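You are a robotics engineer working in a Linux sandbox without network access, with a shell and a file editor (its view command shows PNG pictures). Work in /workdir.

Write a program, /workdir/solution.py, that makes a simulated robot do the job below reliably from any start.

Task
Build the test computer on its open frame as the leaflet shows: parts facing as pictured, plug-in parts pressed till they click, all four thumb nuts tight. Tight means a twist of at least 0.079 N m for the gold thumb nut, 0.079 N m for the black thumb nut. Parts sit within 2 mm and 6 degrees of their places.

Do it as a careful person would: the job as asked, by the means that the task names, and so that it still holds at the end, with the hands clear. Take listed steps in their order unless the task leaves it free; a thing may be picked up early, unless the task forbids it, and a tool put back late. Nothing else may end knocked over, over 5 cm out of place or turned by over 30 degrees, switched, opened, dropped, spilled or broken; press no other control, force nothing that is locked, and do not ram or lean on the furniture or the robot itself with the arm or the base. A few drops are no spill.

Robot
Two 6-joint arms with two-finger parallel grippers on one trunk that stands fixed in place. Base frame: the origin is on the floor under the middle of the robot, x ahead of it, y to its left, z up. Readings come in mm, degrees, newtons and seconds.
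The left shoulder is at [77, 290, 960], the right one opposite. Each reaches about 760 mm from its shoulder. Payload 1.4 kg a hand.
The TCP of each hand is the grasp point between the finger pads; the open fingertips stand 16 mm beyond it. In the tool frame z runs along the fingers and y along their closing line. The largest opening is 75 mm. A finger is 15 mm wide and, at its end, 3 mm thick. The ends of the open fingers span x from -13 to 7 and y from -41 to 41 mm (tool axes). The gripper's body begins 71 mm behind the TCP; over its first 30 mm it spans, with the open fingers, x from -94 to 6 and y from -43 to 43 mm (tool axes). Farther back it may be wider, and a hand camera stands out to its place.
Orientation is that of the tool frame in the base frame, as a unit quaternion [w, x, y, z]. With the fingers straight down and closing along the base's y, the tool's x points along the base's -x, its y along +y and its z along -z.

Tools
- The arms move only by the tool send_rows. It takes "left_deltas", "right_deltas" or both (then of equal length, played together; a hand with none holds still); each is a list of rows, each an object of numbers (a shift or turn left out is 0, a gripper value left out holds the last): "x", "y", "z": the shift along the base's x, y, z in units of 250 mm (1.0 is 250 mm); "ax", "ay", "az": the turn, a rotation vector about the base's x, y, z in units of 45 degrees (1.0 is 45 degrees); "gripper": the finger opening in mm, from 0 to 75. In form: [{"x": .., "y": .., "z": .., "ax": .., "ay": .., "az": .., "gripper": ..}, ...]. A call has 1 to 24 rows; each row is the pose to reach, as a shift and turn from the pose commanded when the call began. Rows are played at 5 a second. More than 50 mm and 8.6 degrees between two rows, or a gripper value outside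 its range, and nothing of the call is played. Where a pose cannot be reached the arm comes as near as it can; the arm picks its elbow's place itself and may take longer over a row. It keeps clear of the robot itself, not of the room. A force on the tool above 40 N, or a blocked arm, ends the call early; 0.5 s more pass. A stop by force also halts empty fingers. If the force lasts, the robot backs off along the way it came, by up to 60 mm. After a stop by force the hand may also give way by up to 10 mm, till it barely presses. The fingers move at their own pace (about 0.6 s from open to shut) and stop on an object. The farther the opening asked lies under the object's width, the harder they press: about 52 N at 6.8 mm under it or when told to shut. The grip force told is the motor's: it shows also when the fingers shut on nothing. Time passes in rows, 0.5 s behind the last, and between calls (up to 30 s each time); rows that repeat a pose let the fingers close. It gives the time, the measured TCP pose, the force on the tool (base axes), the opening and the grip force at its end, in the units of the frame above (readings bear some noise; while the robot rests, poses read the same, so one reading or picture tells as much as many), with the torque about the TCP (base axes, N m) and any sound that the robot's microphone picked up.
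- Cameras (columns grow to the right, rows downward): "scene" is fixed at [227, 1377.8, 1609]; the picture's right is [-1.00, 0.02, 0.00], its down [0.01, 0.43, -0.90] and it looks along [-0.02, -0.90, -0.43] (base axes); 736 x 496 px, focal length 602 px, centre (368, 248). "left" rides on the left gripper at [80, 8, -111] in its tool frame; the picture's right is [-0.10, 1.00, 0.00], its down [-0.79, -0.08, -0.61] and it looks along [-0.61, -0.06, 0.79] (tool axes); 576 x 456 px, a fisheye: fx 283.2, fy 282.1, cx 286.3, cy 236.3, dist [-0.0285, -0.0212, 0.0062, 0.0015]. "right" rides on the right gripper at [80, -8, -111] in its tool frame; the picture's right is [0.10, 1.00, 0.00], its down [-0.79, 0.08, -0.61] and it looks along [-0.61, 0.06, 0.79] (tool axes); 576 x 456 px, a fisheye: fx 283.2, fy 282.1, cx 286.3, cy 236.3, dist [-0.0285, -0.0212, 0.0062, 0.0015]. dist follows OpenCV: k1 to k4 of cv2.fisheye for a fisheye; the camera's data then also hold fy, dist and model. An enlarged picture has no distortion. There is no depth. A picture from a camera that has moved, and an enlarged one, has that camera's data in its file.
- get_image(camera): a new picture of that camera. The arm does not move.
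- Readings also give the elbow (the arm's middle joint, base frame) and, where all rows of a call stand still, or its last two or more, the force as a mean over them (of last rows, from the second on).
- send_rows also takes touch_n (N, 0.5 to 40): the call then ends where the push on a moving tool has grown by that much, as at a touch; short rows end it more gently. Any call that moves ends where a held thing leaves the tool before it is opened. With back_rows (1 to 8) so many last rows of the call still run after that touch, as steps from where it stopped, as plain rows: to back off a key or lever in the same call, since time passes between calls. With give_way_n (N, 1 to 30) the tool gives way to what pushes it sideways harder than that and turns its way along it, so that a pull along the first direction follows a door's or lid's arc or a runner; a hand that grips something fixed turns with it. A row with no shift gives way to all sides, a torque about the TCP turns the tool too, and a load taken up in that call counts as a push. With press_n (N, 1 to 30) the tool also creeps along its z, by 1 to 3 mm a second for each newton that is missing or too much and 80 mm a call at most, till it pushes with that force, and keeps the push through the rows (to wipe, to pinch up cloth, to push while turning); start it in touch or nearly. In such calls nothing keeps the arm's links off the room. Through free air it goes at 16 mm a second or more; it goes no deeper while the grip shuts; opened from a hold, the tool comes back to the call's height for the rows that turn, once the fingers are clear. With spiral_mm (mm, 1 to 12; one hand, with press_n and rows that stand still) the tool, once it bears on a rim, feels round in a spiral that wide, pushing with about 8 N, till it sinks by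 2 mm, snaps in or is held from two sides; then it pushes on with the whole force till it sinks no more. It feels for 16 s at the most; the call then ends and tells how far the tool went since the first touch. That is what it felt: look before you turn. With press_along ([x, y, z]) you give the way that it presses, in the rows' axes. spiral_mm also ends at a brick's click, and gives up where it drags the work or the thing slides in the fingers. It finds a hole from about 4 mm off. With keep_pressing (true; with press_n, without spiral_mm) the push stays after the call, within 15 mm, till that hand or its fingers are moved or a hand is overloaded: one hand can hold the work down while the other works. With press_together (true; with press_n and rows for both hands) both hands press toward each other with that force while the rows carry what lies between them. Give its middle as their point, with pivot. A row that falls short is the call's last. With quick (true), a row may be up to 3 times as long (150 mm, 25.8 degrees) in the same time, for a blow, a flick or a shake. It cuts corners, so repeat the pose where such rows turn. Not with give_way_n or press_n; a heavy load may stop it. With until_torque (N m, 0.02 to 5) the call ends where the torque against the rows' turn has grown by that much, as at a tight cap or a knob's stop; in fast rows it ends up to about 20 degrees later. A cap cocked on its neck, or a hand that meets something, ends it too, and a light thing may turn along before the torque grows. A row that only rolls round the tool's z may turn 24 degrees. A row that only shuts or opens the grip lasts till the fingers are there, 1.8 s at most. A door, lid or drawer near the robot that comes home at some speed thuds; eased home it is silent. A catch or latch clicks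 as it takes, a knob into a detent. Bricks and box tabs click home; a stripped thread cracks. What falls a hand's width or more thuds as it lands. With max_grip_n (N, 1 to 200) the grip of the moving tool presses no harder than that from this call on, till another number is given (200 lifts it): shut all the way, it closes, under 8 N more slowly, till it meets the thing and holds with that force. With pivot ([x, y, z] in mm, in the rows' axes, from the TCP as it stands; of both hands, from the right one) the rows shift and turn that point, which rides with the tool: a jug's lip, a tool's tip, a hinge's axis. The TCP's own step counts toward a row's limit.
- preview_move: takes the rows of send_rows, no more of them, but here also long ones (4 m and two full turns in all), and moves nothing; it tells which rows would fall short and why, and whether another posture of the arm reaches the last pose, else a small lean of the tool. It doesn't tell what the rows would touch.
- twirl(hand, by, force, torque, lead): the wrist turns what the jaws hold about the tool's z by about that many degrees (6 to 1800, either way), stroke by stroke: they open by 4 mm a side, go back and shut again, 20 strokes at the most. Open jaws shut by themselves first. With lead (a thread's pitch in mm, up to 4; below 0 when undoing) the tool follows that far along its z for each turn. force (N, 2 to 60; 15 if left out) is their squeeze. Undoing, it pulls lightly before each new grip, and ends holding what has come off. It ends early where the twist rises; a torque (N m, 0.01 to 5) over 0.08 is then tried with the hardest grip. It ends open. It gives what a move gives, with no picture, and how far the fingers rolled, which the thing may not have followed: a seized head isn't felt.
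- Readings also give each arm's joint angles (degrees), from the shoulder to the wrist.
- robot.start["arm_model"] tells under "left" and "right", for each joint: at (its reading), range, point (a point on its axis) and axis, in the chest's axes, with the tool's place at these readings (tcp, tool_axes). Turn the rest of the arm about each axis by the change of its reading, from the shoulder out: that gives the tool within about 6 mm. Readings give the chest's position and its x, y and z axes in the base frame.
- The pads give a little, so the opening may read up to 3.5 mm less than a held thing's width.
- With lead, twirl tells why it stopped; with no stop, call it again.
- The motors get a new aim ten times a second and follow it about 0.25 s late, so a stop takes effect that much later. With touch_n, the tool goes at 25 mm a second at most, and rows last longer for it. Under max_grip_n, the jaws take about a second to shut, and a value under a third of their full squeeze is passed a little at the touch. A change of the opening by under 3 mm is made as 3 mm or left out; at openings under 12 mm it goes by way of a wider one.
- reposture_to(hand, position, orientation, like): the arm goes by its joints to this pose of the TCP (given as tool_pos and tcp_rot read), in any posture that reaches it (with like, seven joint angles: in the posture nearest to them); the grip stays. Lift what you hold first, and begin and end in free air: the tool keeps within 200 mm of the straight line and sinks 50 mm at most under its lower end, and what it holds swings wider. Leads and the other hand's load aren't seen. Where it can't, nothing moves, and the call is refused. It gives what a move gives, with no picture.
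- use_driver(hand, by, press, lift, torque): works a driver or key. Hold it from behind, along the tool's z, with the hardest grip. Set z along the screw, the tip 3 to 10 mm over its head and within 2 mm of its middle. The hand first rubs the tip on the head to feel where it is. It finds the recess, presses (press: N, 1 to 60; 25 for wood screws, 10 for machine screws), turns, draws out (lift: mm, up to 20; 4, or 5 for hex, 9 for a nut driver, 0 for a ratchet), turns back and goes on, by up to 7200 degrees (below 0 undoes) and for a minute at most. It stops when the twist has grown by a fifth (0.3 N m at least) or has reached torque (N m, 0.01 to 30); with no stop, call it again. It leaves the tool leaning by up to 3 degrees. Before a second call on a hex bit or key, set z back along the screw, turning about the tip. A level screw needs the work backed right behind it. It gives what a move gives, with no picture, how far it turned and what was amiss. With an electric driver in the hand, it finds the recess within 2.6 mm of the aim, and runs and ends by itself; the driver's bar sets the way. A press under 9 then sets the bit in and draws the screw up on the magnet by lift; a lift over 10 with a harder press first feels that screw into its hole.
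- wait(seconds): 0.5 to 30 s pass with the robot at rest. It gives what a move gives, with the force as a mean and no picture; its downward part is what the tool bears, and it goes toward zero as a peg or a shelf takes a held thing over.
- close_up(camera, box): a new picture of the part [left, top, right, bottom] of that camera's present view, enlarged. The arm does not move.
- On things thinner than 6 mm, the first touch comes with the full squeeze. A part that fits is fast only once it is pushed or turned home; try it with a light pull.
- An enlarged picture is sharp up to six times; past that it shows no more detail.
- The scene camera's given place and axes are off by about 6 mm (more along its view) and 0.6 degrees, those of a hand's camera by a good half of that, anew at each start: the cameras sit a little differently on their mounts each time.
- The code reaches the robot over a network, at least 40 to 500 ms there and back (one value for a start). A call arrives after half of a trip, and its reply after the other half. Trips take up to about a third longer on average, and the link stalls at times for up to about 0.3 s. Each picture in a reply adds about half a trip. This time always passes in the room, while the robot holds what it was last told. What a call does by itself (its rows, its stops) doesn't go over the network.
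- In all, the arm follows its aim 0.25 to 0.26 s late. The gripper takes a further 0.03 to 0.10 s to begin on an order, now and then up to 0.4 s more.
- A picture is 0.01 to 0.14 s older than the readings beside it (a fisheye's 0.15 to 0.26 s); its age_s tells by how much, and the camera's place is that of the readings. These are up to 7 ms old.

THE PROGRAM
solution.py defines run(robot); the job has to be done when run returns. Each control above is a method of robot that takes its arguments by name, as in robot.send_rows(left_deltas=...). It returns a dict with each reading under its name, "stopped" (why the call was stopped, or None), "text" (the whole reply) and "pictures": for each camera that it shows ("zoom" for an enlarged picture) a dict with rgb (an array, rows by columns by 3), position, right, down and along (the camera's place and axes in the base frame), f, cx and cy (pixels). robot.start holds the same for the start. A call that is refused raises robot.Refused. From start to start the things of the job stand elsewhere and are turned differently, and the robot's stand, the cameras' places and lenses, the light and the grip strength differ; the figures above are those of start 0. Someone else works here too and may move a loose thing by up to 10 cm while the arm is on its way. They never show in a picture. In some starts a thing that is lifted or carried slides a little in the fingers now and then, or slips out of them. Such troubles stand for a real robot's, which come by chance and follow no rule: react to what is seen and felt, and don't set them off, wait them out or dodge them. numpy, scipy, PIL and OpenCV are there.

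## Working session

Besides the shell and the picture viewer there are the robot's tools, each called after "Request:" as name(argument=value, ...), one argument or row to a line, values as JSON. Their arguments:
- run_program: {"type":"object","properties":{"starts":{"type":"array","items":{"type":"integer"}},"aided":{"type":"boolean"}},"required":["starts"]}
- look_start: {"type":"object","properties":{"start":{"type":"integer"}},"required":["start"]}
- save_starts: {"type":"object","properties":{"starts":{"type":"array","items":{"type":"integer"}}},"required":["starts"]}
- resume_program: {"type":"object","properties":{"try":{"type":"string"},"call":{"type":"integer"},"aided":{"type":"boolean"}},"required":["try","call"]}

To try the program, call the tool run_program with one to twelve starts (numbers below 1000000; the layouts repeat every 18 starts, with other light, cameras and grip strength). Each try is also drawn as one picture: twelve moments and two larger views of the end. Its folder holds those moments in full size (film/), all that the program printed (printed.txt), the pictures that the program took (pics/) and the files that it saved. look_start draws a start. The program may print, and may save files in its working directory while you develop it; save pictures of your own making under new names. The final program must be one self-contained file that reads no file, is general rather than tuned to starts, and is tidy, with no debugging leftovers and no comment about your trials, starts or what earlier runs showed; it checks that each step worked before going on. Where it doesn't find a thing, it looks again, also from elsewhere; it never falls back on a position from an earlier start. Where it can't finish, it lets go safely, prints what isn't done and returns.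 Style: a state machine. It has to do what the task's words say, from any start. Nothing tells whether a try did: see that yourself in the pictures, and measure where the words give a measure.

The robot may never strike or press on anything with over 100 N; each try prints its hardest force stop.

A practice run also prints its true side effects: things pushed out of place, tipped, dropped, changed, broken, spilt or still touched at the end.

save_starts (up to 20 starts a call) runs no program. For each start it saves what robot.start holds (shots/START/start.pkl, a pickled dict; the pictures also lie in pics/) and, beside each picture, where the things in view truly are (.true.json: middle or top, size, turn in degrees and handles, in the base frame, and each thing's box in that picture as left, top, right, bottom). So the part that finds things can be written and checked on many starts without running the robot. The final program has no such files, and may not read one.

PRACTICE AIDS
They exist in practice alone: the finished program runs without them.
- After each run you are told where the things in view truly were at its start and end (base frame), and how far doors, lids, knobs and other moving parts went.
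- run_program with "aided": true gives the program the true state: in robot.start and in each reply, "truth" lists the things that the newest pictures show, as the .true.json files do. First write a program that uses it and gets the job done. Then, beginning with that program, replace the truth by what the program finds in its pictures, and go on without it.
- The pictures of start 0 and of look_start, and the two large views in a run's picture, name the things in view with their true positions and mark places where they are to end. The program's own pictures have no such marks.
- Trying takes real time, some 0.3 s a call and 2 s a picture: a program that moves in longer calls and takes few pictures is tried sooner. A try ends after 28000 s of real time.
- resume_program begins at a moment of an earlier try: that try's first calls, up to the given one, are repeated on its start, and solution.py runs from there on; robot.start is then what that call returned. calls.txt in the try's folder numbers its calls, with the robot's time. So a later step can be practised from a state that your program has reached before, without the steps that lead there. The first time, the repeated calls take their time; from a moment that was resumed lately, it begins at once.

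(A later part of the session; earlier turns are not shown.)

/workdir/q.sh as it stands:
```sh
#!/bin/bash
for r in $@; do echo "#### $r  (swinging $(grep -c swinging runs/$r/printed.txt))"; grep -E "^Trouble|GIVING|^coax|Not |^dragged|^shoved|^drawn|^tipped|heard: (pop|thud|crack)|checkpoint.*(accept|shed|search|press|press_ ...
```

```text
truly, at the end (base frame, mm): open test frame middle [423.0, 207.0, 756.0], turned -91.0 degrees; bare mainboard middle [423.0, 227.0, 777.0], turned -91.0 degrees; desktop processor middle [439.0, 215.0, 768.0], turned -91.0 degrees; contact frame middle [439.0, 215.0, 772.0], turned -91.0 degrees; gold thumb nut middle [346.0, 306.0, 770.0], turned 132.0 degrees; black thumb nut middle [439.0, 173.0, 783.0], turned 32.0 degrees; purple memory module middle [379.0, 228.0, 781.0], turned -91.0 degrees; gold thumb nut middle [344.0, 150.0, 770.0], turned -14.0 degrees; purple memory module middle [360.0, 228.0, 781.0], turned -90.0 degrees; chipset heat sink middle [411.0, 280.0, 774.0], turned -1.0 degrees; start button module middle [359.0, 109.0, 762.0], turned -91.0 degrees; plug-in power module middle [418.0, 152.0, 784.0], turned -91.0 degrees; tower cooler middle [423.0, 215.0, 824.0], turned -91.0 degrees; cooler fan middle [405.0, 216.0, 840.0], turned -91.0 degrees; slim graphics card middle [440.0, 310.0, 804.0], turned -91.0 degrees; test drive middle [456.0, 105.0, 803.0], turned -91.0 degrees

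274 meas frame         ok  q0.65 s0.58 c0.72 n169 su0.9 tw[ 0.2  0.1 -0.1 -0.  -0.  -0. ] @[429.1 209.8 740.2]
275 meas card          ok  q0.53 s0.70 c0.40 n201 su1.0 tw[-0.2  0.5 -0.1  0.4 -0.2 -0. ] @[447.1 306.2 775.3]
hover [0.42 0.43] 11.83 12.12 [-0.03  0.1  -0.21  0.23 -0.13  0.08]
lower [-0.25  0.29] [7.41 7.44] [ 0.   0.3 -1.8] 
bear 4.0 [ 0.89 -0.27] [2.25 2.38] [-1.8  0.2 -2.6] 
lower [0.15 0.22] [2.03 2.24] [1.4 0.1 2.5] 
bear 6.0 [0.96 0.84] [1.46 1.74] [-1.9 -0.6  2.9] 
bear 12.0 [2.51 0.99] [0.37 0.81] [ 1.1  0.7 11.5] 
bear 18.0 [2.84 1.25] [-0.34  0.24] [-0.7 -0.3 17. ] 
bear 23.0 [2.96 1.27] [-0.76 -0.36] [-3.   0.1 20.3] 
bear 27.0 [2.92 1.22] [-1.29 -0.73] [-2.9  0.4 24.9] 
== checkpoint 1024 check card t=2558 real=4064
276 meas frame         ok  q0.52 s0.53 c0.51 n245 su0.9 tw[-0.9 -0.2  0.6 -0.1  0.2  0. ] @[427.8 209.5 740.9]
277 meas card          ok  q0.56 s0.68 c0.47 n370 su1.7 tw[-0.4  3.7 -1.3 -5.9 -0.8 -0.2] @[446.6 305.3 765.9]
278 meas frame         ok  q0.61 s0.58 c0.64 n174 su1.7 tw[ 0.4 -0.2  0.  -0.  -0.  -0.1] @[429.3 209.5 740.4]
279 meas card          ok  q0.53 s0.58 c0.48 n204 su2.3 tw[-0.1  0.6 -0.9 -0.  -0.7  0.2] @[447.  306.  765.2]
inspect [ 0.3  -0.04] 0.81 3.31
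== checkpoint 1027 press card t=2559 real=4070
280 meas frame         ok  q0.65 s0.65 c0.66 n200 su1.3 tw[ 0.8  0.2  0.2 -0.   0.   0.1] @[429.8 209.8 740.5]
281 meas card          ok  q0.47 s0.57 c0.39 n620 su0.9 tw[-0.1 -0.2  0.1 -0.1 -0.1  0.1] @[447.1 305.2 765.6]
press 14.0 0.56 [1.05 0.55 1.47] [-0.12 -0.18  0.26] [-0.3  1.7 12.5] 
press 21.0 0.35 [0.56 0.34 0.78] [-0.12 -0.18  0.27] [-1.5  2.7 19.9] 
press 27.0 -0.21 [-2.07 -0.18 -2.61] [-0.2   0.7   0.28] [-0.6  3.2 24.7] 
press 31.0 -0.33 [-3.06 -0.28 -4.65] [-0.27  0.94  0.28] [-1.8  4.7 30.2] 
press 35.0 -0.53 [-3.37 -0.47 -4.93] [-0.35  0.86  0.27] [-1.3  5.1 34.3] 
   #1041 send_rows ['heard: snap'] stopped in row 2 (left hand): the force on the tool passed its limit at 45 N (the readings are from after the stop); the commanded pose is now the measured one []
== checkpoint 1044 check card t=2600 real=4131
282 meas frame         ok  q0.63 s0.61 c0.65 n189 su1.2 tw[-0.2 -0.6  0.1 -0.1 -0.  -0.1] @[428.9 209.  740.4]
283 meas card          ok  q0.42 s0.54 c0.33 n628 su1.2 tw[ 0.3 -0.3  1.1 -0.  -0.1 -0.1] @[447.2 305.1 764.4]
inspect [ 0.22 -0.24] 0.78 0.84
== checkpoint 1046 accept card t=2602 real=4134
== checkpoint 1046 finish card t=2602 real=4134
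END calls 1047 t 2606.9 real 4137 cpu 311

start 141: the program ran to its end; ended at 3151 s after 1405 calls; force stops 4, the hardest at 54 N; side effects: none; picture: runs/067_start141/film.png
truly, at the start (base frame, mm): open test frame middle [565.0, 42.0, 756.0], turned -83.0 degrees; bare mainboard middle [565.0, 295.0, 776.0], turned -90.0 degrees; desktop processor middle [415.0, 355.0, 758.0], turned -90.0 degrees; contact frame middle [415.0, 260.0, 759.0], turned -90.0 degrees; gold thumb nut middle [390.0, 88.0, 747.0], turned 122.0 degrees; black thumb nut middle [410.0, 138.0, 747.0], turned 46.0 degrees; purple memory module middle [399.0, -210.0, 760.0], turned -90.0 degrees; gold thumb nut middle [350.0, 191.0, 747.0], turned 159.0 degrees; black thumb nut middle [555.0, -111.0, 747.0], turned -166.0 degrees; purple memory module middle [440.0, -210.0, 760.0], turned -90.0 degrees; chipset heat sink middle [406.0, 24.0, 749.0], turned 64.0 degrees; start button module middle [680.0, -193.0, 748.0], turned 33.0 degrees; plug-in power module middle [420.0, -327.0, 763.0], turned -90.0 degrees; tower cooler middle [599.0, -180.0, 797.0], turned -90.0 degrees; cooler fan middle [791.0, -180.0, 752.0], turned -145.0 degrees; slim graphics card middle [565.0, -330.0, 783.0], turned -90.0 degrees
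truly, at the end (base frame, mm): open test frame middle [417.0, 45.0, 756.0], turned -84.0 degrees; bare mainboard middle [415.0, 65.0, 777.0], turned -84.0 degrees; contact frame middle [432.0, 55.0, 772.0], turned -84.0 degrees; gold thumb nut middle [345.0, -20.0, 770.0], turned -27.0 degrees; black thumb nut middle [428.0, 96.0, 783.0], turned 143.0 degrees; purple memory module middle [353.0, 58.0, 781.0], turned -84.0 degrees; gold thumb nut middle [330.0, 135.0, 770.0], turned -158.0 degrees; black thumb nut middle [437.0, 13.0, 783.0], turned -96.0 degrees; purple memory module middle [371.0, 60.0, 781.0], turned -84.0 degrees; chipset heat sink middle [397.0, 116.0, 774.0], turned 96.0 degrees; start button module middle [365.0, -59.0, 762.0], turned -84.0 degrees; plug-in power module middle [419.0, -11.0, 784.0], turned -84.0 degrees; tower cooler middle [417.0, 53.0, 824.0], turned -85.0 degrees; cooler fan middle [766.0, -230.0, 752.0], turned -142.0 degrees; slim graphics card middle [423.0, 149.0, 804.0], turned -84.0 degrees; test drive middle [462.0, -52.0, 803.0], turned -84.0 degrees
[432.9 138.9 775.9]
353 meas frame         ok  q0.61 s0.57 c0.64 n109 su1.3 tw[-0.1  0.6  0.  -0.   0.  -0.1] @[426.7  43.1 740.4]
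354 meas card          ok  q0.53 s0.50 c0.56 n660 su1.3 tw[ 0.6 -0.6 -0.7 -0.3  0.3  0.1] @[433.4 138.2 775.2]
hover [-1.2  -0.65] 11.23 11.79 [-0.08 -0.05  0.27 -0.44  0.14 -0.1 ]
hover [-0.27 -0.65] 10.38 10.55 [ 0.03 -0.13 -0.06  0.05  0.04  0.14]
lower [0.45 0.27] [9.14 9.18] [ 0.7 -0.9 -1.8] 
bear 4.0 [-0.38 -1.18] [2.13 3.08] [ 1.2  1.3 -1. ] 
lower [-0.31 -0.72] [1.15 1.67] [-0.5  1.  -0.6] 
bear 6.0 [-1.6  -0.62] [0.29 1.22] [0.  0.4 3.2] 
bear 12.0 [-2.7  -1.64] [-1.42  0.07] [-1.2 -2.   9. ] 
bear 17.44 [-4.89 -3.91] [-4.35 -1.96] [-1.1 -1.1 13.9] 
== checkpoint 1379 check card t=3097 real=4416
355 meas frame         ok  q0.53 s0.51 c0.55 n258 su1.7 tw[-1.3 -1.2  0.2 -0.2  0.1 -0. ] @[425.3  41.1 740.6]
356 meas card          ok  q0.49 s0.52 c0.46 n618 su2.4 tw[-0.8  4.  -2.2 -6.6 -2.1 -0.2] @[434.8 139.  765.7]
357 meas frame         ok  q0.60 s0.61 c0.59 n111 su1.7 tw[ 0.2  0.5  0.1 -0.1  0.   0. ] @[426.9  42.8 740.5]
358 meas card          ok  q0.57 s0.57 c0.57 n637 su0.9 tw[ 0.1 -0.3  0.  -0.1  0.1  0. ] @[434.5 138.8 765.9]
inspect [ 0.06 -0.52] 1.12 3.22
== checkpoint 1382 press card t=3099 real=4423
359 meas frame         ok  q0.61 s0.68 c0.55 n177 su1.1 tw[ 0.2  0.6  0.2 -0.  -0.   0.1] @[427.   43.1 740.6]
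360 meas card          ok  q0.55 s0.57 c0.53 n615 su1.5 tw[ 0.2 -0.2 -0.4 -0.1  0.1  0.1] @[434.6 138.9 765.6]
press 14.0 -0.85 [ 2.3  -0.65  1.19] [-0.32  0.14  0.  ] [ 0.5  2.  13.3] 
press 21.0 -0.84 [ 2.12 -0.66  0.83] [-0.32  0.3  -0.12] [-2.7  4.1 19.1] 
press 27.0 -0.91 [ 1.95 -0.74  0.09] [-0.26  0.71 -0.12] [-3.1  3.8 25.3] 
press 31.0 -0.36 [ 0.48 -0.31 -1.9 ] [-0.2   0.95 -0.12] [-1.7  5.1 28.3] 
press 35.0 -0.08 [-0.29 -0.1  -4.18] [-0.13  1.19 -0.12] [-3.4  6.5 32.2] 
   #1399 send_rows ['heard: snap'] stopped in row 2 (left hand): the force on the tool passed its limit at 45 N (the readings are from after the stop); the commanded pose is now the measured one []
== checkpoint 1402 check card t=3144 real=4483
361 meas frame         ok  q0.61 s0.64 c0.59 n173 su1.3 tw[-0.6 -0.3  0.4 -0.1 -0.  -0.1] @[426.2  42.2 740.8]
362 meas card          ok  q0.56 s0.59 c0.53 n579 su1.3 tw[-0.2 -0.8 -0.4  0.3 -0.3  0.3] @[434.3 139.  763.4]
inspect [ 0.08 -0.6 ] -0.4 0.14
== checkpoint 1404 accept card t=3145 real=4486
== checkpoint 1404 finish card t=3145 real=4486
END calls 1405 t 3150.9 real 4489 cpu 386

start 142: the program ran to its end; ended at 2690 s after 1189 calls; force stops 2, the hardest at 43 N; side effects: none; picture: runs/067_start142/film.png
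truly, at the start (base frame, mm): open test frame middle [627.0, 91.0, 756.0], turned 85.0 degrees; bare mainboard middle [615.0, 345.0, 776.0], turned -90.0 degrees; desktop processor middle [470.0, 405.0, 758.0], turned -79.0 degrees; contact frame middle [469.0, 314.0, 759.0], turned -92.0 degrees; gold thumb nut middle [402.0, 403.0, 747.0], turned 125.0 degrees; black thumb nut middle [436.0, -32.0, 747.0], turned -83.0 degrees; purple memory module middle [449.0, -160.0, 760.0], turned -90.0 degrees; gold thumb nut middle [419.0, 83.0, 747.0], turned -63.0 degrees; black thumb nut middle [435.0, 49.0, 747.0], turned 5.0 degrees; purple memory module middle [490.0, -160.0, 760.0], turned -90.0 degrees; chipset heat sink middle [473.0, 75.0, 749.0], turned -76.0 degrees; start button module middle [421.0, 215.0, 748.0], turned -110.0 degrees; plug-in power module middle [470.0, -277.0, 763.0], turned -90.0 degrees; tower cooler middle [649.0, -130.0, 797.0], turned -90.0 degrees; cooler fan middle [552.0, -130.0, 784.0], turned -90.0 degrees; slim graphics card middle [615.0, -280.0, 783.0], turned -90.0 degrees
truly, at the end (base frame, mm): open test frame middle [472.0, 95.0, 756.0], turned 88.0 degrees; bare mainboard middle [471.0, 76.0, 777.0], turned 88.0 degrees; contact frame middle [455.0, 88.0, 772.0], turned 88.0 degrees; gold thumb nut middle [552.0, 151.0, 770.0], turned 133.0 degrees; black thumb nut middle [454.0, 46.0, 783.0], turned -89.0 degrees; purple memory module middle [515.0, 74.0, 781.0], turned 89.0 degrees; gold thumb nut middle [547.0, -5.0, 770.0], turned -19.0 degrees; purple memory module middle [534.0, 74.0, 781.0], turned 88.0 degrees; chipset heat sink middle [482.0, 22.0, 774.0], turned -93.0 degrees; start button module middle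 [537.0, 192.0, 762.0], turned -92.0 degrees; plug-in power module middle [477.0, 151.0, 784.0], turned 88.0 degrees; tower cooler middle [471.0, 88.0, 824.0], turned 88.0 degrees; cooler fan middle [489.0, 87.0, 840.0], turned 88.0 degrees; slim graphics card middle [453.0, -7.0, 804.0], turned 88.0 degrees; test drive middle [440.0, 197.0, 803.0], turned 88.0 degrees; yellow power lead middle [628.0, -470.0, 743.0]
-0.   0. ] @[472.5  98.5 740.7]
293 meas card          ok  q0.58 s0.54 c0.62 n595 su0.9 tw[ 0.5  0.5 -0.1  0.1  0.   0.1] @[451.3   5.7 774.4]
hover [ 2.18 -1.99] 10.34 11.24 [-0.05 -0.14  0.04 -0.48  0.04  0.09]
hover [0.16 1.29] 12.86 12.89 [-0.02  0.07  0.04  0.01  0.2   0.23]
hover [ 0.76 -1.05] 11.48 11.53 [-0.08 -0.06 -0.01 -0.17 -0.28 -0.17]
lower [0.9  0.26] [5.93 6.12] [ 0.3  0.  -1.8] 
lower [0.18 0.39] [2.21 2.22] [ 0.  -0.4  2.4] 
bear 6.0 [ 0.92 -0.16] [1.45 1.64] [-0.2  0.7  3. ] 
bear 12.0 [ 1.39 -0.39] [0.67 0.86] [ 0.8 -0.4 11.3] 
bear 18.0 [ 1.79 -1.06] [-0.42 -0.21] [-1.   1.1 16. ] 
bear 23.0 [ 2.78 -1.2 ] [-1.2  -0.99] [-0.4  0.4 20.5] 
bear 27.0 [ 4.59 -3.39] [-3.87 -3.13] [-1.   0.7 25. ] 
== checkpoint 1164 check card t=2639 real=4209
294 meas frame         ok  q0.49 s0.55 c0.44 n212 su1.4 tw[ 0.4  0.8  0.7  0.1 -0.1  0.1] @[473.   99.6 741.1]
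295 meas card          ok  q0.52 s0.56 c0.49 n566 su2.5 tw[ 0.8 -3.8 -2.3  5.9  2.1 -0.2] @[452.8   3.6 765.3]
296 meas frame         ok  q0.62 s0.58 c0.66 n85 su1.7 tw[-0.1 -0.6  0.2  0.1 -0.  -0. ] @[472.4  98.3 740.6]
297 meas card          ok  q0.57 s0.56 c0.59 n501 su1.7 tw[-0.5 -0.1  1.1  0.  -0.1  0. ] @[452.5   3.3 766.2]
inspect [ 0.78 -0.24] 0.52 4.01
== checkpoint 1167 press card t=2640 real=4215
swinging [-0.01  0.23 -0.46  0.16 -0.07 -0.06]
298 meas frame         ok  q0.58 s0.59 c0.58 n158 su1.5 tw[ 0.2 -0.3  1.5  0.  -0.1 -0.1] @[472.7  98.3 741.9]
299 meas card          ok  q0.50 s0.52 c0.47 n569 su2.0 tw[ 0.3  0.3 -0.8  0.2 -0.   0.2] @[452.9   3.9 765.3]
press 14.0 -1.92 [ 1.23  1.87 -1.19] [ 0.33 -0.01 -0.19] [-1.3 -2.9 11.4] 
press 21.0 -2.23 [ 0.88  2.2  -2.77] [ 0.49  0.16 -0.18] [-0.3 -1.9 21.5] 
press 27.0 -2.61 [ 0.41  2.59 -4.51] [ 0.17  0.33 -0.19] [-0.7 -3.4 25.9] 
press 30.24 -1.86 [-0.86  1.88 -6.49] [ 0.18  0.49 -0.19] [ 0.6 -3.4 29.1] 
   #1183 send_rows ['heard: snap'] stopped in row 2 (right hand): the force on the tool passed its limit at 42 N (the readings are from after the stop); the commanded pose is now the measured one []
== checkpoint 1186 check card t=2682 real=4272
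300 meas frame         ok  q0.58 s0.58 c0.58 n152 su2.9 tw[-1.5  1.3  1.5  0.1  0.   0.2] @[470.9 100.  741.9]
301 meas card          ok  q0.50 s0.54 c0.46 n563 su1.3 tw[ 0.4  0.8 -0.3 -0.4  0.2  0.5] @[453.3   3.8 763.5]
inspect [-0.13 -0.69] -0.24 0.11
== checkpoint 1188 accept card t=2684 real=4275
== checkpoint 1188 finish card t=2684 real=4275
END calls 1189 t 2690.1 real 4279 cpu 328
```

```bash
cd /workdir; ./q.sh 067_start137 067_start130 | cut -c1-200 | uniq
```

```text
#### 067_start137  (swinging 3)
(12 searches) 
  drawn [-56.29  32.5    0.  ] [-56.98  32.49   1.93] (65.62224013176399, 0.4301846733350765) [ 8.2 -4.1 -6.3] 8.0
  drawn [-33.81  -9.06   0.  ] [-38.44 -10.66   0.86] (39.641399942487624, 1.4874193391572326) [ 9.7  3.1 -7.3] 8.0
(33 searches) 
  Trouble in 'search': no mainboard is to be seen
(1 searches) 
  Trouble in 'search': no mainboard is to be seen
(1 searches) 
  Trouble in 'search': no mainboard is to be seen
(1 searches) 
  Trouble in 'search': no mainboard is to be seen
(1 searches) 
  Trouble in 'search': no mainboard is to be seen
(1 searches) 
  Trouble in 'search': no mainboard is to be seen
(1 searches) 
  Trouble in 'search': no mainboard is to be seen
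(1 searches) 
  Trouble in 'search': no mainboard is to be seen
  !!!! GIVING UP mainboard

#### 067_start130  (swinging 40)
87 accept mainboard t=144; 137 accept gold nut t=285; (1 searches) 
  coax gold nut drag left -36.1 0.0 [-62.53  32.16   0.  ] [584.72  45.1  740.25]
  dragged [-62.53  32.16   0.  ] [-76.9   34.06 -14.49] [ 2.2 -1.5  1.8]
(1 searches) 
  coax gold nut drag left -38.59 0.0 [-30.93  21.14   0.  ] [592.24  43.4  746.63]
  dragged [-30.93  21.14   0.  ] [-41.4   22.35 -13.86] [ 3.4 -2.2  0.8]
(3 searches) 
  hole gold nut 14.85 0.27243724 0.65
  coax gold nut drag left -39.52 0.0 [-15.82  27.9    0.  ] [585.18  59.69 757.86]
  hole gold nut 0.0 0.18529916 -0.87
  dragged [-15.82  27.9    0.  ] [-25.91  36.34 -15.01] [ 1.8 -2.1  1.1]
(1 searches) 
  Trouble in 'pick': the fingers do not get round the gold nut
  Trouble in 'pick': the fingers shut to 26 mm on the gold nut
  coax gold nut drag left -36.42 0.0 [-10.94  26.81   0.  ] [592.41  45.32 747.78]
(3 searches) 
  coax gold nut drag left -37.14 0.0 [-15.45  28.75   0.  ] [577.69  43.76 747.45]
  dragged [-15.45  28.75   0.  ] [-21.84  27.4  -12.06] [ 1.7 -3.1  1.5]
(1 searches) 
  hole gold nut 0.0 0.40977576 -0.41
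  hole gold nut 0.0 0.44214272 -0.79
412 accept gold nut t=907; 435 accept processor t=955; 458 accept contact frame t=1001; 482 accept heat sink t=1044; 531 accept black nut t=1181; 588 accept black nut t=1344; 624 accept power module t
  Trouble in 'search': no cooler is to be seen
(1 searches) 
  Trouble in 'search': no cooler is to be seen
(1 searches) 
  Trouble in 'search': no cooler is to be seen
(1 searches) 
  Trouble in 'search': no cooler is to be seen
(1 searches) 
  Trouble in 'search': no cooler is to be seen
(1 searches) 
  Trouble in 'search': no cooler is to be seen
(1 searches) 
  Trouble in 'search': no cooler is to be seen
(1 searches) 
  Trouble in 'search': no cooler is to be seen
  !!!! GIVING UP cooler
(1 searches) 
  coax button drag left -41.48 0.0 [-24.89  29.81   0.  ] [585.01  44.95 759.87]
  dragged [-24.89  29.81   0.  ] [-26.25  27.6   -0.88] [ 2.3 -1.6  3.5]
  coax button drag left -40.47 0.0 [-0.78 33.94  0.  ] [585.02  74.98 759.9 ]
  dragged [-0.78 33.94  0.  ] [-0.72 34.22 -0.93] [ 1.  -2.6  3.8]
  coax button drag left -40.46 0.0 [-0.36 32.98  0.  ] [585.03 105.   759.92]
  dragged [-0.36 32.98  0.  ] [-0.36 33.61 -0.58] [ 0.9 -1.5  4.1]
  Trouble in 'make_room': the button cannot be got hold of
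  !!!! GIVING UP button
1057 accept drive t=2497; 1087 press card t=2574; 1105 accept card t=2612; 
  END calls 1106 t 2617.9 real 3924 cpu 549
```

```bash
cd /workdir; ./q.sh 067_start129 067_start141 | cut -c1-200 | uniq; for s in 126 128 131 134 135 136 140 142; do echo $s snaps $(grep -c "heard: snap'" runs/067_start$s/printed.txt) pops $(grep -c "heard: pop'" runs/067_start$s/printed.txt) trouble $(grep -c "^Trouble" runs/067_start$s/printed.txt) giving $(grep -c GIVING runs/067_start$s/printed.txt); done
```

```text
#### 067_start129  (swinging 12)
  Trouble in 'pick': the left arm was stopped: stopped in row 10 (left hand): the held thing left the tool
(2 searches) 
  drawn [-62.79 -16.82   0.  ] [-55.2  -18.02   1.72] (58.355928002716645, 1.4334783813925693) [ 9.3  2.8 -6.9] 8.3
  drawn [-43.3  25.    0. ] [-46.95  21.46   1.73] (51.518994402236885, 1.7066828282737823) [ 7.4 -5.7 -7.9] 8.3
  Trouble in 'deliver': the left arm was stopped: stopped in row 7 (left hand): the held thing left the tool
(3 searches) 
  Trouble in 'pick': the left arm was stopped: stopped in row 13 (left hand): the held thing left the tool
(2 searches) 244 accept mainboard t=488; 294 accept gold nut t=642; 365 accept gold nut t=851; 396 accept processor t=923; 431 accept contact frame t=1003; 460 accept heat sink t=1067; 511 accept blac
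  Trouble in 'pick': the fingers do not get round the memory
779 press memory t=1824; 797 accept memory t=1866; 
  Trouble in 'pick': the fingers do not get round the memory
1010 press memory t=2340; 1028 accept memory t=2382; 1076 press cooler t=2504; 1091 accept cooler t=2541; 
  coax fan drag right -58.75 54.0 [   1.97 -112.14    0.  ] [ 375.   -280.    755.99]
  dragged [   1.97 -112.14    0.  ] [   4.65 -115.98    0.1 ] [-0.5  1.5  4.3]
  coax fan drag right -44.2 54.0 [ 24.82 -19.72   0.  ] [ 400.   -300.    756.17]
  dragged [ 24.82 -19.72   0.  ] [ 30.27 -20.95  -1.98] [-1.6  0.6  4.5]
  coax fan drag right -39.27 54.0 [20.31 -2.09  0.  ] [ 422.49 -300.34  755.29]
  dragged [20.31 -2.09  0.  ] [24.79 -1.11 -0.06] [-2.5  0.5  4.6]
  coax fan tip_up right 7.07 0.0 None [ 426.49 -251.03  744.  ]
  tipped [ 2.8  -7.6  -1.16] [ 0.3 -0.7  6.1]
  Trouble in 'deliver': the fan is caught on its way down
  !!!! GIVING UP fan
  coax button drag left -45.13 0.0 [-127.44    6.2     0.  ] [596.37 300.46 747.97]
  dragged [-127.44    6.2     0.  ] [-143.86    0.54  -13.03] [ 2.5 -1.   2.4]
(1 searches) 
  coax button drag left -48.29 0.0 [-83.45  -5.42   0.  ] [588.72 294.51 752.81]
  dragged [-83.45  -5.42   0.  ] [-88.66  -2.91 -17.03] [ 4.3  0.4 -0.1]
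(1 searches) 
  coax button drag left -40.11 0.0 [-35.33 -16.86   0.  ] [611.19 279.47 753.79]
  dragged [-35.33 -16.86   0.  ] [-42.61 -14.86 -18.12] [2.4 1.5 1.1]
(2 searches) 
  coax button drag left -41.19 0.0 [-35.75  -1.84   0.  ] [596.37 294.91 747.93]
  dragged [-35.75  -1.84   0.  ] [-29.13   6.34 -10.66] [3.2 0.4 1.4]
  coax button drag left -44.08 0.0 [ 22.7  -37.41   0.  ] [608.27 248.12 747.95]
  dragged [ 22.7  -37.41   0.  ] [ 18.88 -40.32  -1.09] [-1.8  1.7  2.7]
1581 accept button t=3769; 1616 press drive t=3870; 1630 accept drive t=3906; 1709 press card t=4113; 1729 accept card t=4157; 
  Not done: 1 of the plug-in parts sit in their sockets but were not heard to click home
  END calls 1730 t 4162.6 real 5977 cpu 571

#### 067_start141  (swinging 16)
  drawn [-65.   0.   0.] [-62.87   7.13   0.42] (63.23349746410718, 1.65492453003401) [10.7  0.7 -6.1] 8.4
  drawn [-62.79  16.82   0.  ] [-66.99  28.03   0.14] (72.24888790145636, 2.651104123242415) [ 8.8 -0.5 -5. ] 8.6
  drawn [-48.3  -12.94   0.  ] [-73.72 -26.01   0.41] (76.83654477702267, 6.563186664233657) [  5.   -3.3 -11.1] 8.8
192 accept mainboard t=362; 240 accept gold nut t=503; 309 accept gold nut t=699; 335 accept processor t=757; 357 accept contact frame t=799; 384 accept heat sink t=854; 430 accept black nut t=989; 48
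  coax fan drag right -19.84 20.0 [-11.85  -1.9    0.  ] [ 791.16 -182.59  751.52]
  dragged [-11.85  -1.9    0.  ] [-10.49  -0.23  -1.41] [ 2.9 -0.1  3.6]
  coax fan drag right -29.87 20.0 [-19.91 -38.7    0.  ] [ 775.   -220.    751.02]
  dragged [-19.91 -38.7    0.  ] [-17.63 -41.75  -0.89] [2.4 1.6 3.8]
  coax fan drag right -29.66 20.0 [-23.85  -2.65   0.  ] [ 756.07 -222.77  751.03]
  dragged [-23.85  -2.65   0.  ] [-25.78  -4.32  -9.06] [ 3.5 -0.3  2. ]
  coax fan drag right -29.96 20.0 [-23.85  -2.7    0.  ] [ 754.19 -221.49  750.81]
  dragged [-23.85  -2.7    0.  ] [-27.42  -2.77  -9.17] [5.  0.2 2.8]
  coax fan drag right -29.84 20.0 [-23.85  -2.7    0.  ] [ 753.92 -221.46  750.67]
  dragged [-23.85  -2.7    0.  ] [-28.49  -4.83  -8.8 ] [4.3 0.1 2.4]
  coax fan drag right -29.82 20.0 [-23.85  -2.7    0.  ] [ 753.83 -221.54  750.5 ]
  dragged [-23.85  -2.7    0.  ] [-27.39  -3.84  -9.24] [3.9 0.2 2.2]
  coax fan drag right -29.89 20.0 [-23.85  -2.68   0.  ] [ 752.97 -222.11  750.37]
  dragged [-23.85  -2.68   0.  ] [-25.96  -3.45  -8.74] [5.2 1.3 2.9]
  coax fan drag right -30.02 20.0 [-23.85  -2.69   0.  ] [ 752.6  -221.74  750.22]
  dragged [-23.85  -2.69   0.  ] [-25.08  -3.05  -8.97] [4.9 0.5 3.6]
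  coax fan drag right -29.93 20.0 [-23.85  -2.7    0.  ] [ 752.61 -221.55  750.05]
  dragged [-23.85  -2.7    0.  ] [-25.12  -3.85  -9.22] [3.8 1.2 2. ]
  coax fan drag right -30.12 20.0 [-21.16 -41.16   0.  ] [ 755.   -260.    749.87]
  dragged [-21.16 -41.16   0.  ] [-24.86 -29.93  -8.7 ] [2.5 3.4 3.3]
  coax fan drag right -31.28 20.0 [-23.86  -2.57   0.  ] [ 753.29 -225.47  749.72]
  dragged [-23.86  -2.57   0.  ] [-25.74  -4.    -9.04] [4.4 1.4 2.4]
  coax fan drag right -28.12 20.0 [-19.93 -39.67   0.  ] [ 755.   -260.    749.79]
  dragged [-19.93 -39.67   0.  ] [-23.13 -28.06  -8.5 ] [1.6 4.3 3.8]
  coax fan drag right -31.13 20.0 [-23.87  -2.52   0.  ] [ 752.71 -227.    749.62]
  dragged [-23.87  -2.52   0.  ] [-25.14  -4.1   -9.01] [4.1 0.  3.2]
  coax fan drag right -28.55 20.0 [-19.94 -42.39   0.  ] [ 755.   -265.    749.64]
  dragged [-19.94 -42.39   0.  ] [-23.78 -30.12  -8.58] [2.1 3.  3.3]
  coax fan drag right -27.91 20.0 [-20.56 -40.17   0.  ] [ 755.  -265.   749.5]
  dragged [-20.56 -40.17   0.  ] [-22.94 -29.64  -9.08] [1.9 3.1 3.2]
  coax fan drag right -29.31 20.0 [-19.2  -37.77   0.  ] [ 755.   -265.    749.49]
  dragged [-19.2  -37.77   0.  ] [-22.12 -27.61  -8.63] [2.9 3.4 3.2]
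  coax fan drag right -29.62 20.0 [-19.27 -38.91   0.  ] [ 755.   -265.    749.39]
  dragged [-19.27 -38.91   0.  ] [-21.36 -27.69  -9.28] [2.5 3.7 3.4]
  coax fan drag right -30.0 20.0 [-18.93 -42.02   0.  ] [ 755.   -270.    749.37]
  dragged [-18.93 -42.02   0.  ] [-21.82 -30.25  -8.49] [3.2 3.5 2.9]
  coax fan drag right -29.81 20.0 [-18.53 -40.81   0.  ] [ 755.   -270.    749.36]
  dragged [-18.53 -40.81   0.  ] [-20.92 -28.25  -8.65] [2.4 3.8 3. ]
  coax fan drag right -29.55 20.0 [-18.42 -39.45   0.  ] [ 755.  -270.   749.3]
  dragged [-18.42 -39.45   0.  ] [-20.97 -29.1   -8.69] [2.2 3.8 3.6]
  coax fan drag right -29.61 20.0 [-18.09 -38.21   0.  ] [ 755.   -270.    749.22]
  dragged [-18.09 -38.21   0.  ] [-20.49 -28.2   -8.87] [3.2 2.9 3.9]
  coax fan drag right -30.4 20.0 [-17.59 -42.08   0.  ] [ 755.  -275.   749.1]
  dragged [-17.59 -42.08   0.  ] [-20.49 -30.14  -8.63] [2.4 4.3 2.6]
  coax fan drag right -29.83 20.0 [-21.92 -41.16   0.  ] [ 750.  -275.   749.1]
  dragged [-21.92 -41.16   0.  ] [-25.01 -28.64  -8.24] [3.5 4.1 2.5]
  coax fan drag right -29.58 20.0 [-15.37 -30.08   0.  ] [ 755.   -265.    749.14]
  dragged [-15.37 -30.08   0.  ] [-18.44 -23.79  -8.96] [4.2 3.  2.9]
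  coax fan drag right -30.59 20.0 [-21.33 -39.56   0.  ] [ 750.   -275.    749.12]
  dragged [-21.33 -39.56   0.  ] [-25.32 -28.56  -8.89] [2.5 2.4 2.5]
  coax fan drag right -27.71 20.0 [-16.13 -29.79   0.  ] [ 755.   -265.    749.18]
  dragged [-16.13 -29.79   0.  ] [-17.94 -24.4   -9.14] [3.4 3.2 3.1]
  coax fan drag right -29.02 20.0 [-15.66 -27.99   0.  ] [ 755.   -265.    749.21]
  dragged [-15.66 -27.99   0.  ] [-19.15 -23.6   -8.66] [4.1 3.  2. ]
  coax fan drag right -30.35 20.0 [-21.36 -38.29   0.  ] [ 750.  -275.   749.2]
  dragged [-21.36 -38.29   0.  ] [-26.26 -27.99  -8.62] [2.9 3.4 3.3]
  coax fan drag right -29.93 20.0 [-14.49 -32.26   0.  ] [ 755.   -270.    749.26]
  dragged [-14.49 -32.26   0.  ] [-17.16 -23.32  -8.98] [2.  4.3 2.6]
  coax fan drag right -29.5 20.0 [-14.66 -31.41   0.  ] [ 755.  -270.   749.3]
  dragged [-14.66 -31.41   0.  ] [-19.01 -25.53  -9.52] [3.4 2.8 2.9]
  coax fan drag right -31.69 20.0 [-19.96 -40.29   0.  ] [ 750.  -280.   749.3]
  dragged [-19.96 -40.29   0.  ] [-24.38 -29.3   -9.68] [2.3 3.3 3.1]
  coax fan drag right -28.87 20.0 [-13.63 -27.97   0.  ] [ 755.   -270.    749.36]
  dragged [-13.63 -27.97   0.  ] [-16.46 -21.46  -9.24] [2.3 3.8 2.2]
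  coax fan drag right -28.72 20.0 [-14.95 -28.34   0.  ] [ 755.   -270.    749.27]
  dragged [-14.95 -28.34   0.  ] [-16.77 -20.79  -9.05] [3.8 3.3 3.5]
  coax fan drag right -28.78 20.0 [-14.1 -27.8   0. ] [ 755.   -270.    749.24]
  dragged [-14.1 -27.8   0. ] [-15.72 -21.76  -9.25] [2.5 3.4 2.8]
  coax fan drag right -29.71 20.0 [-13.57 -32.49   0.  ] [ 755.  -275.   749.3]
  dragged [-13.57 -32.49   0.  ] [-15.39 -23.28  -9.3 ] [3.  3.2 2.7]
  coax fan drag right -30.57 20.0 [-12.73 -32.     0.  ] [ 755.   -275.    749.39]
  dragged [-12.73 -32.     0.  ] [-16.55 -23.98  -9.13] [2.2 2.4 2.7]
  coax fan drag right -30.17 20.0 [-13.15 -30.29   0.  ] [ 755.   -275.    749.38]
  dragged [-13.15 -30.29   0.  ] [-15.57 -24.02  -9.12] [2.8 2.8 3.1]
  coax fan drag right -30.06 20.0 [-13.12 -29.92   0.  ] [ 755.  -275.   749.4]
  dragged [-13.12 -29.92   0.  ] [-15.6  -22.93  -9.32] [2.6 3.8 3.1]
  coax fan drag right -30.31 20.0 [-17.07 -29.38   0.  ] [ 750.   -275.    749.42]
  dragged [-17.07 -29.38   0.  ] [-19.91 -20.77  -9.66] [4.  2.7 2.9]
  Trouble in 'make_room': the fan cannot be got hold of
  !!!! GIVING UP fan
  coax button drag right -31.46 0.0 [ 0.57 29.4   0.  ] [ 679.49 -166.01  747.44]
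(1 searches) 
  coax button drag right -28.88 0.0 [ 0.84 40.9   0.  ] [ 676.05 -165.59  747.98]
  dragged [ 0.84 40.9   0.  ] [-10.49  36.5  -15.38] [-1.  -2.8  3.8]
(1 searches) 
  coax button drag right -40.13 0.0 [-0.4  56.55  0.  ] [ 665.7  -154.98  747.98]
  dragged [-0.4  56.55  0.  ] [ 0.22 60.07 -0.41] [-2.9 -2.2  3.7]
  coax button drag right -30.05 0.0 [-7.1  33.34  0.  ] [ 665.92 -120.38  748.02]
  dragged [-7.1  33.34  0.  ] [-11.3   38.56  -0.83] [-0.1 -0.6  2. ]
  coax button drag right -41.73 0.0 [-63.4    6.01   0.  ] [ 608.47 -113.29  747.9 ]
  dragged [-63.4    6.01   0.  ] [-59.3    9.55  -1.99] [ 2.8 -1.5  3.8]
1252 press button t=2840; 1271 press button t=2878; 1289 press button t=2908; 1307 press button t=2939; 1321 accept button t=2964; 1352 accept drive t=3028; 1382 press card t=3099; 1404 accept card t=
  END calls 1405 t 3150.9 real 4489 cpu 386

126 snaps 9 pops 0 trouble 3 giving 0
128 snaps 9 pops 0 trouble 1 giving 0
131 snaps 9 pops 0 trouble 0 giving 0
134 snaps 9 pops 0 trouble 2 giving 0
135 snaps 9 pops 0 trouble 4 giving 0
136 snaps 9 pops 0 trouble 0 giving 0
140 snaps 9 pops 0 trouble 3 giving 0
142 snaps 9 pops 0 trouble 6 giving 0
```

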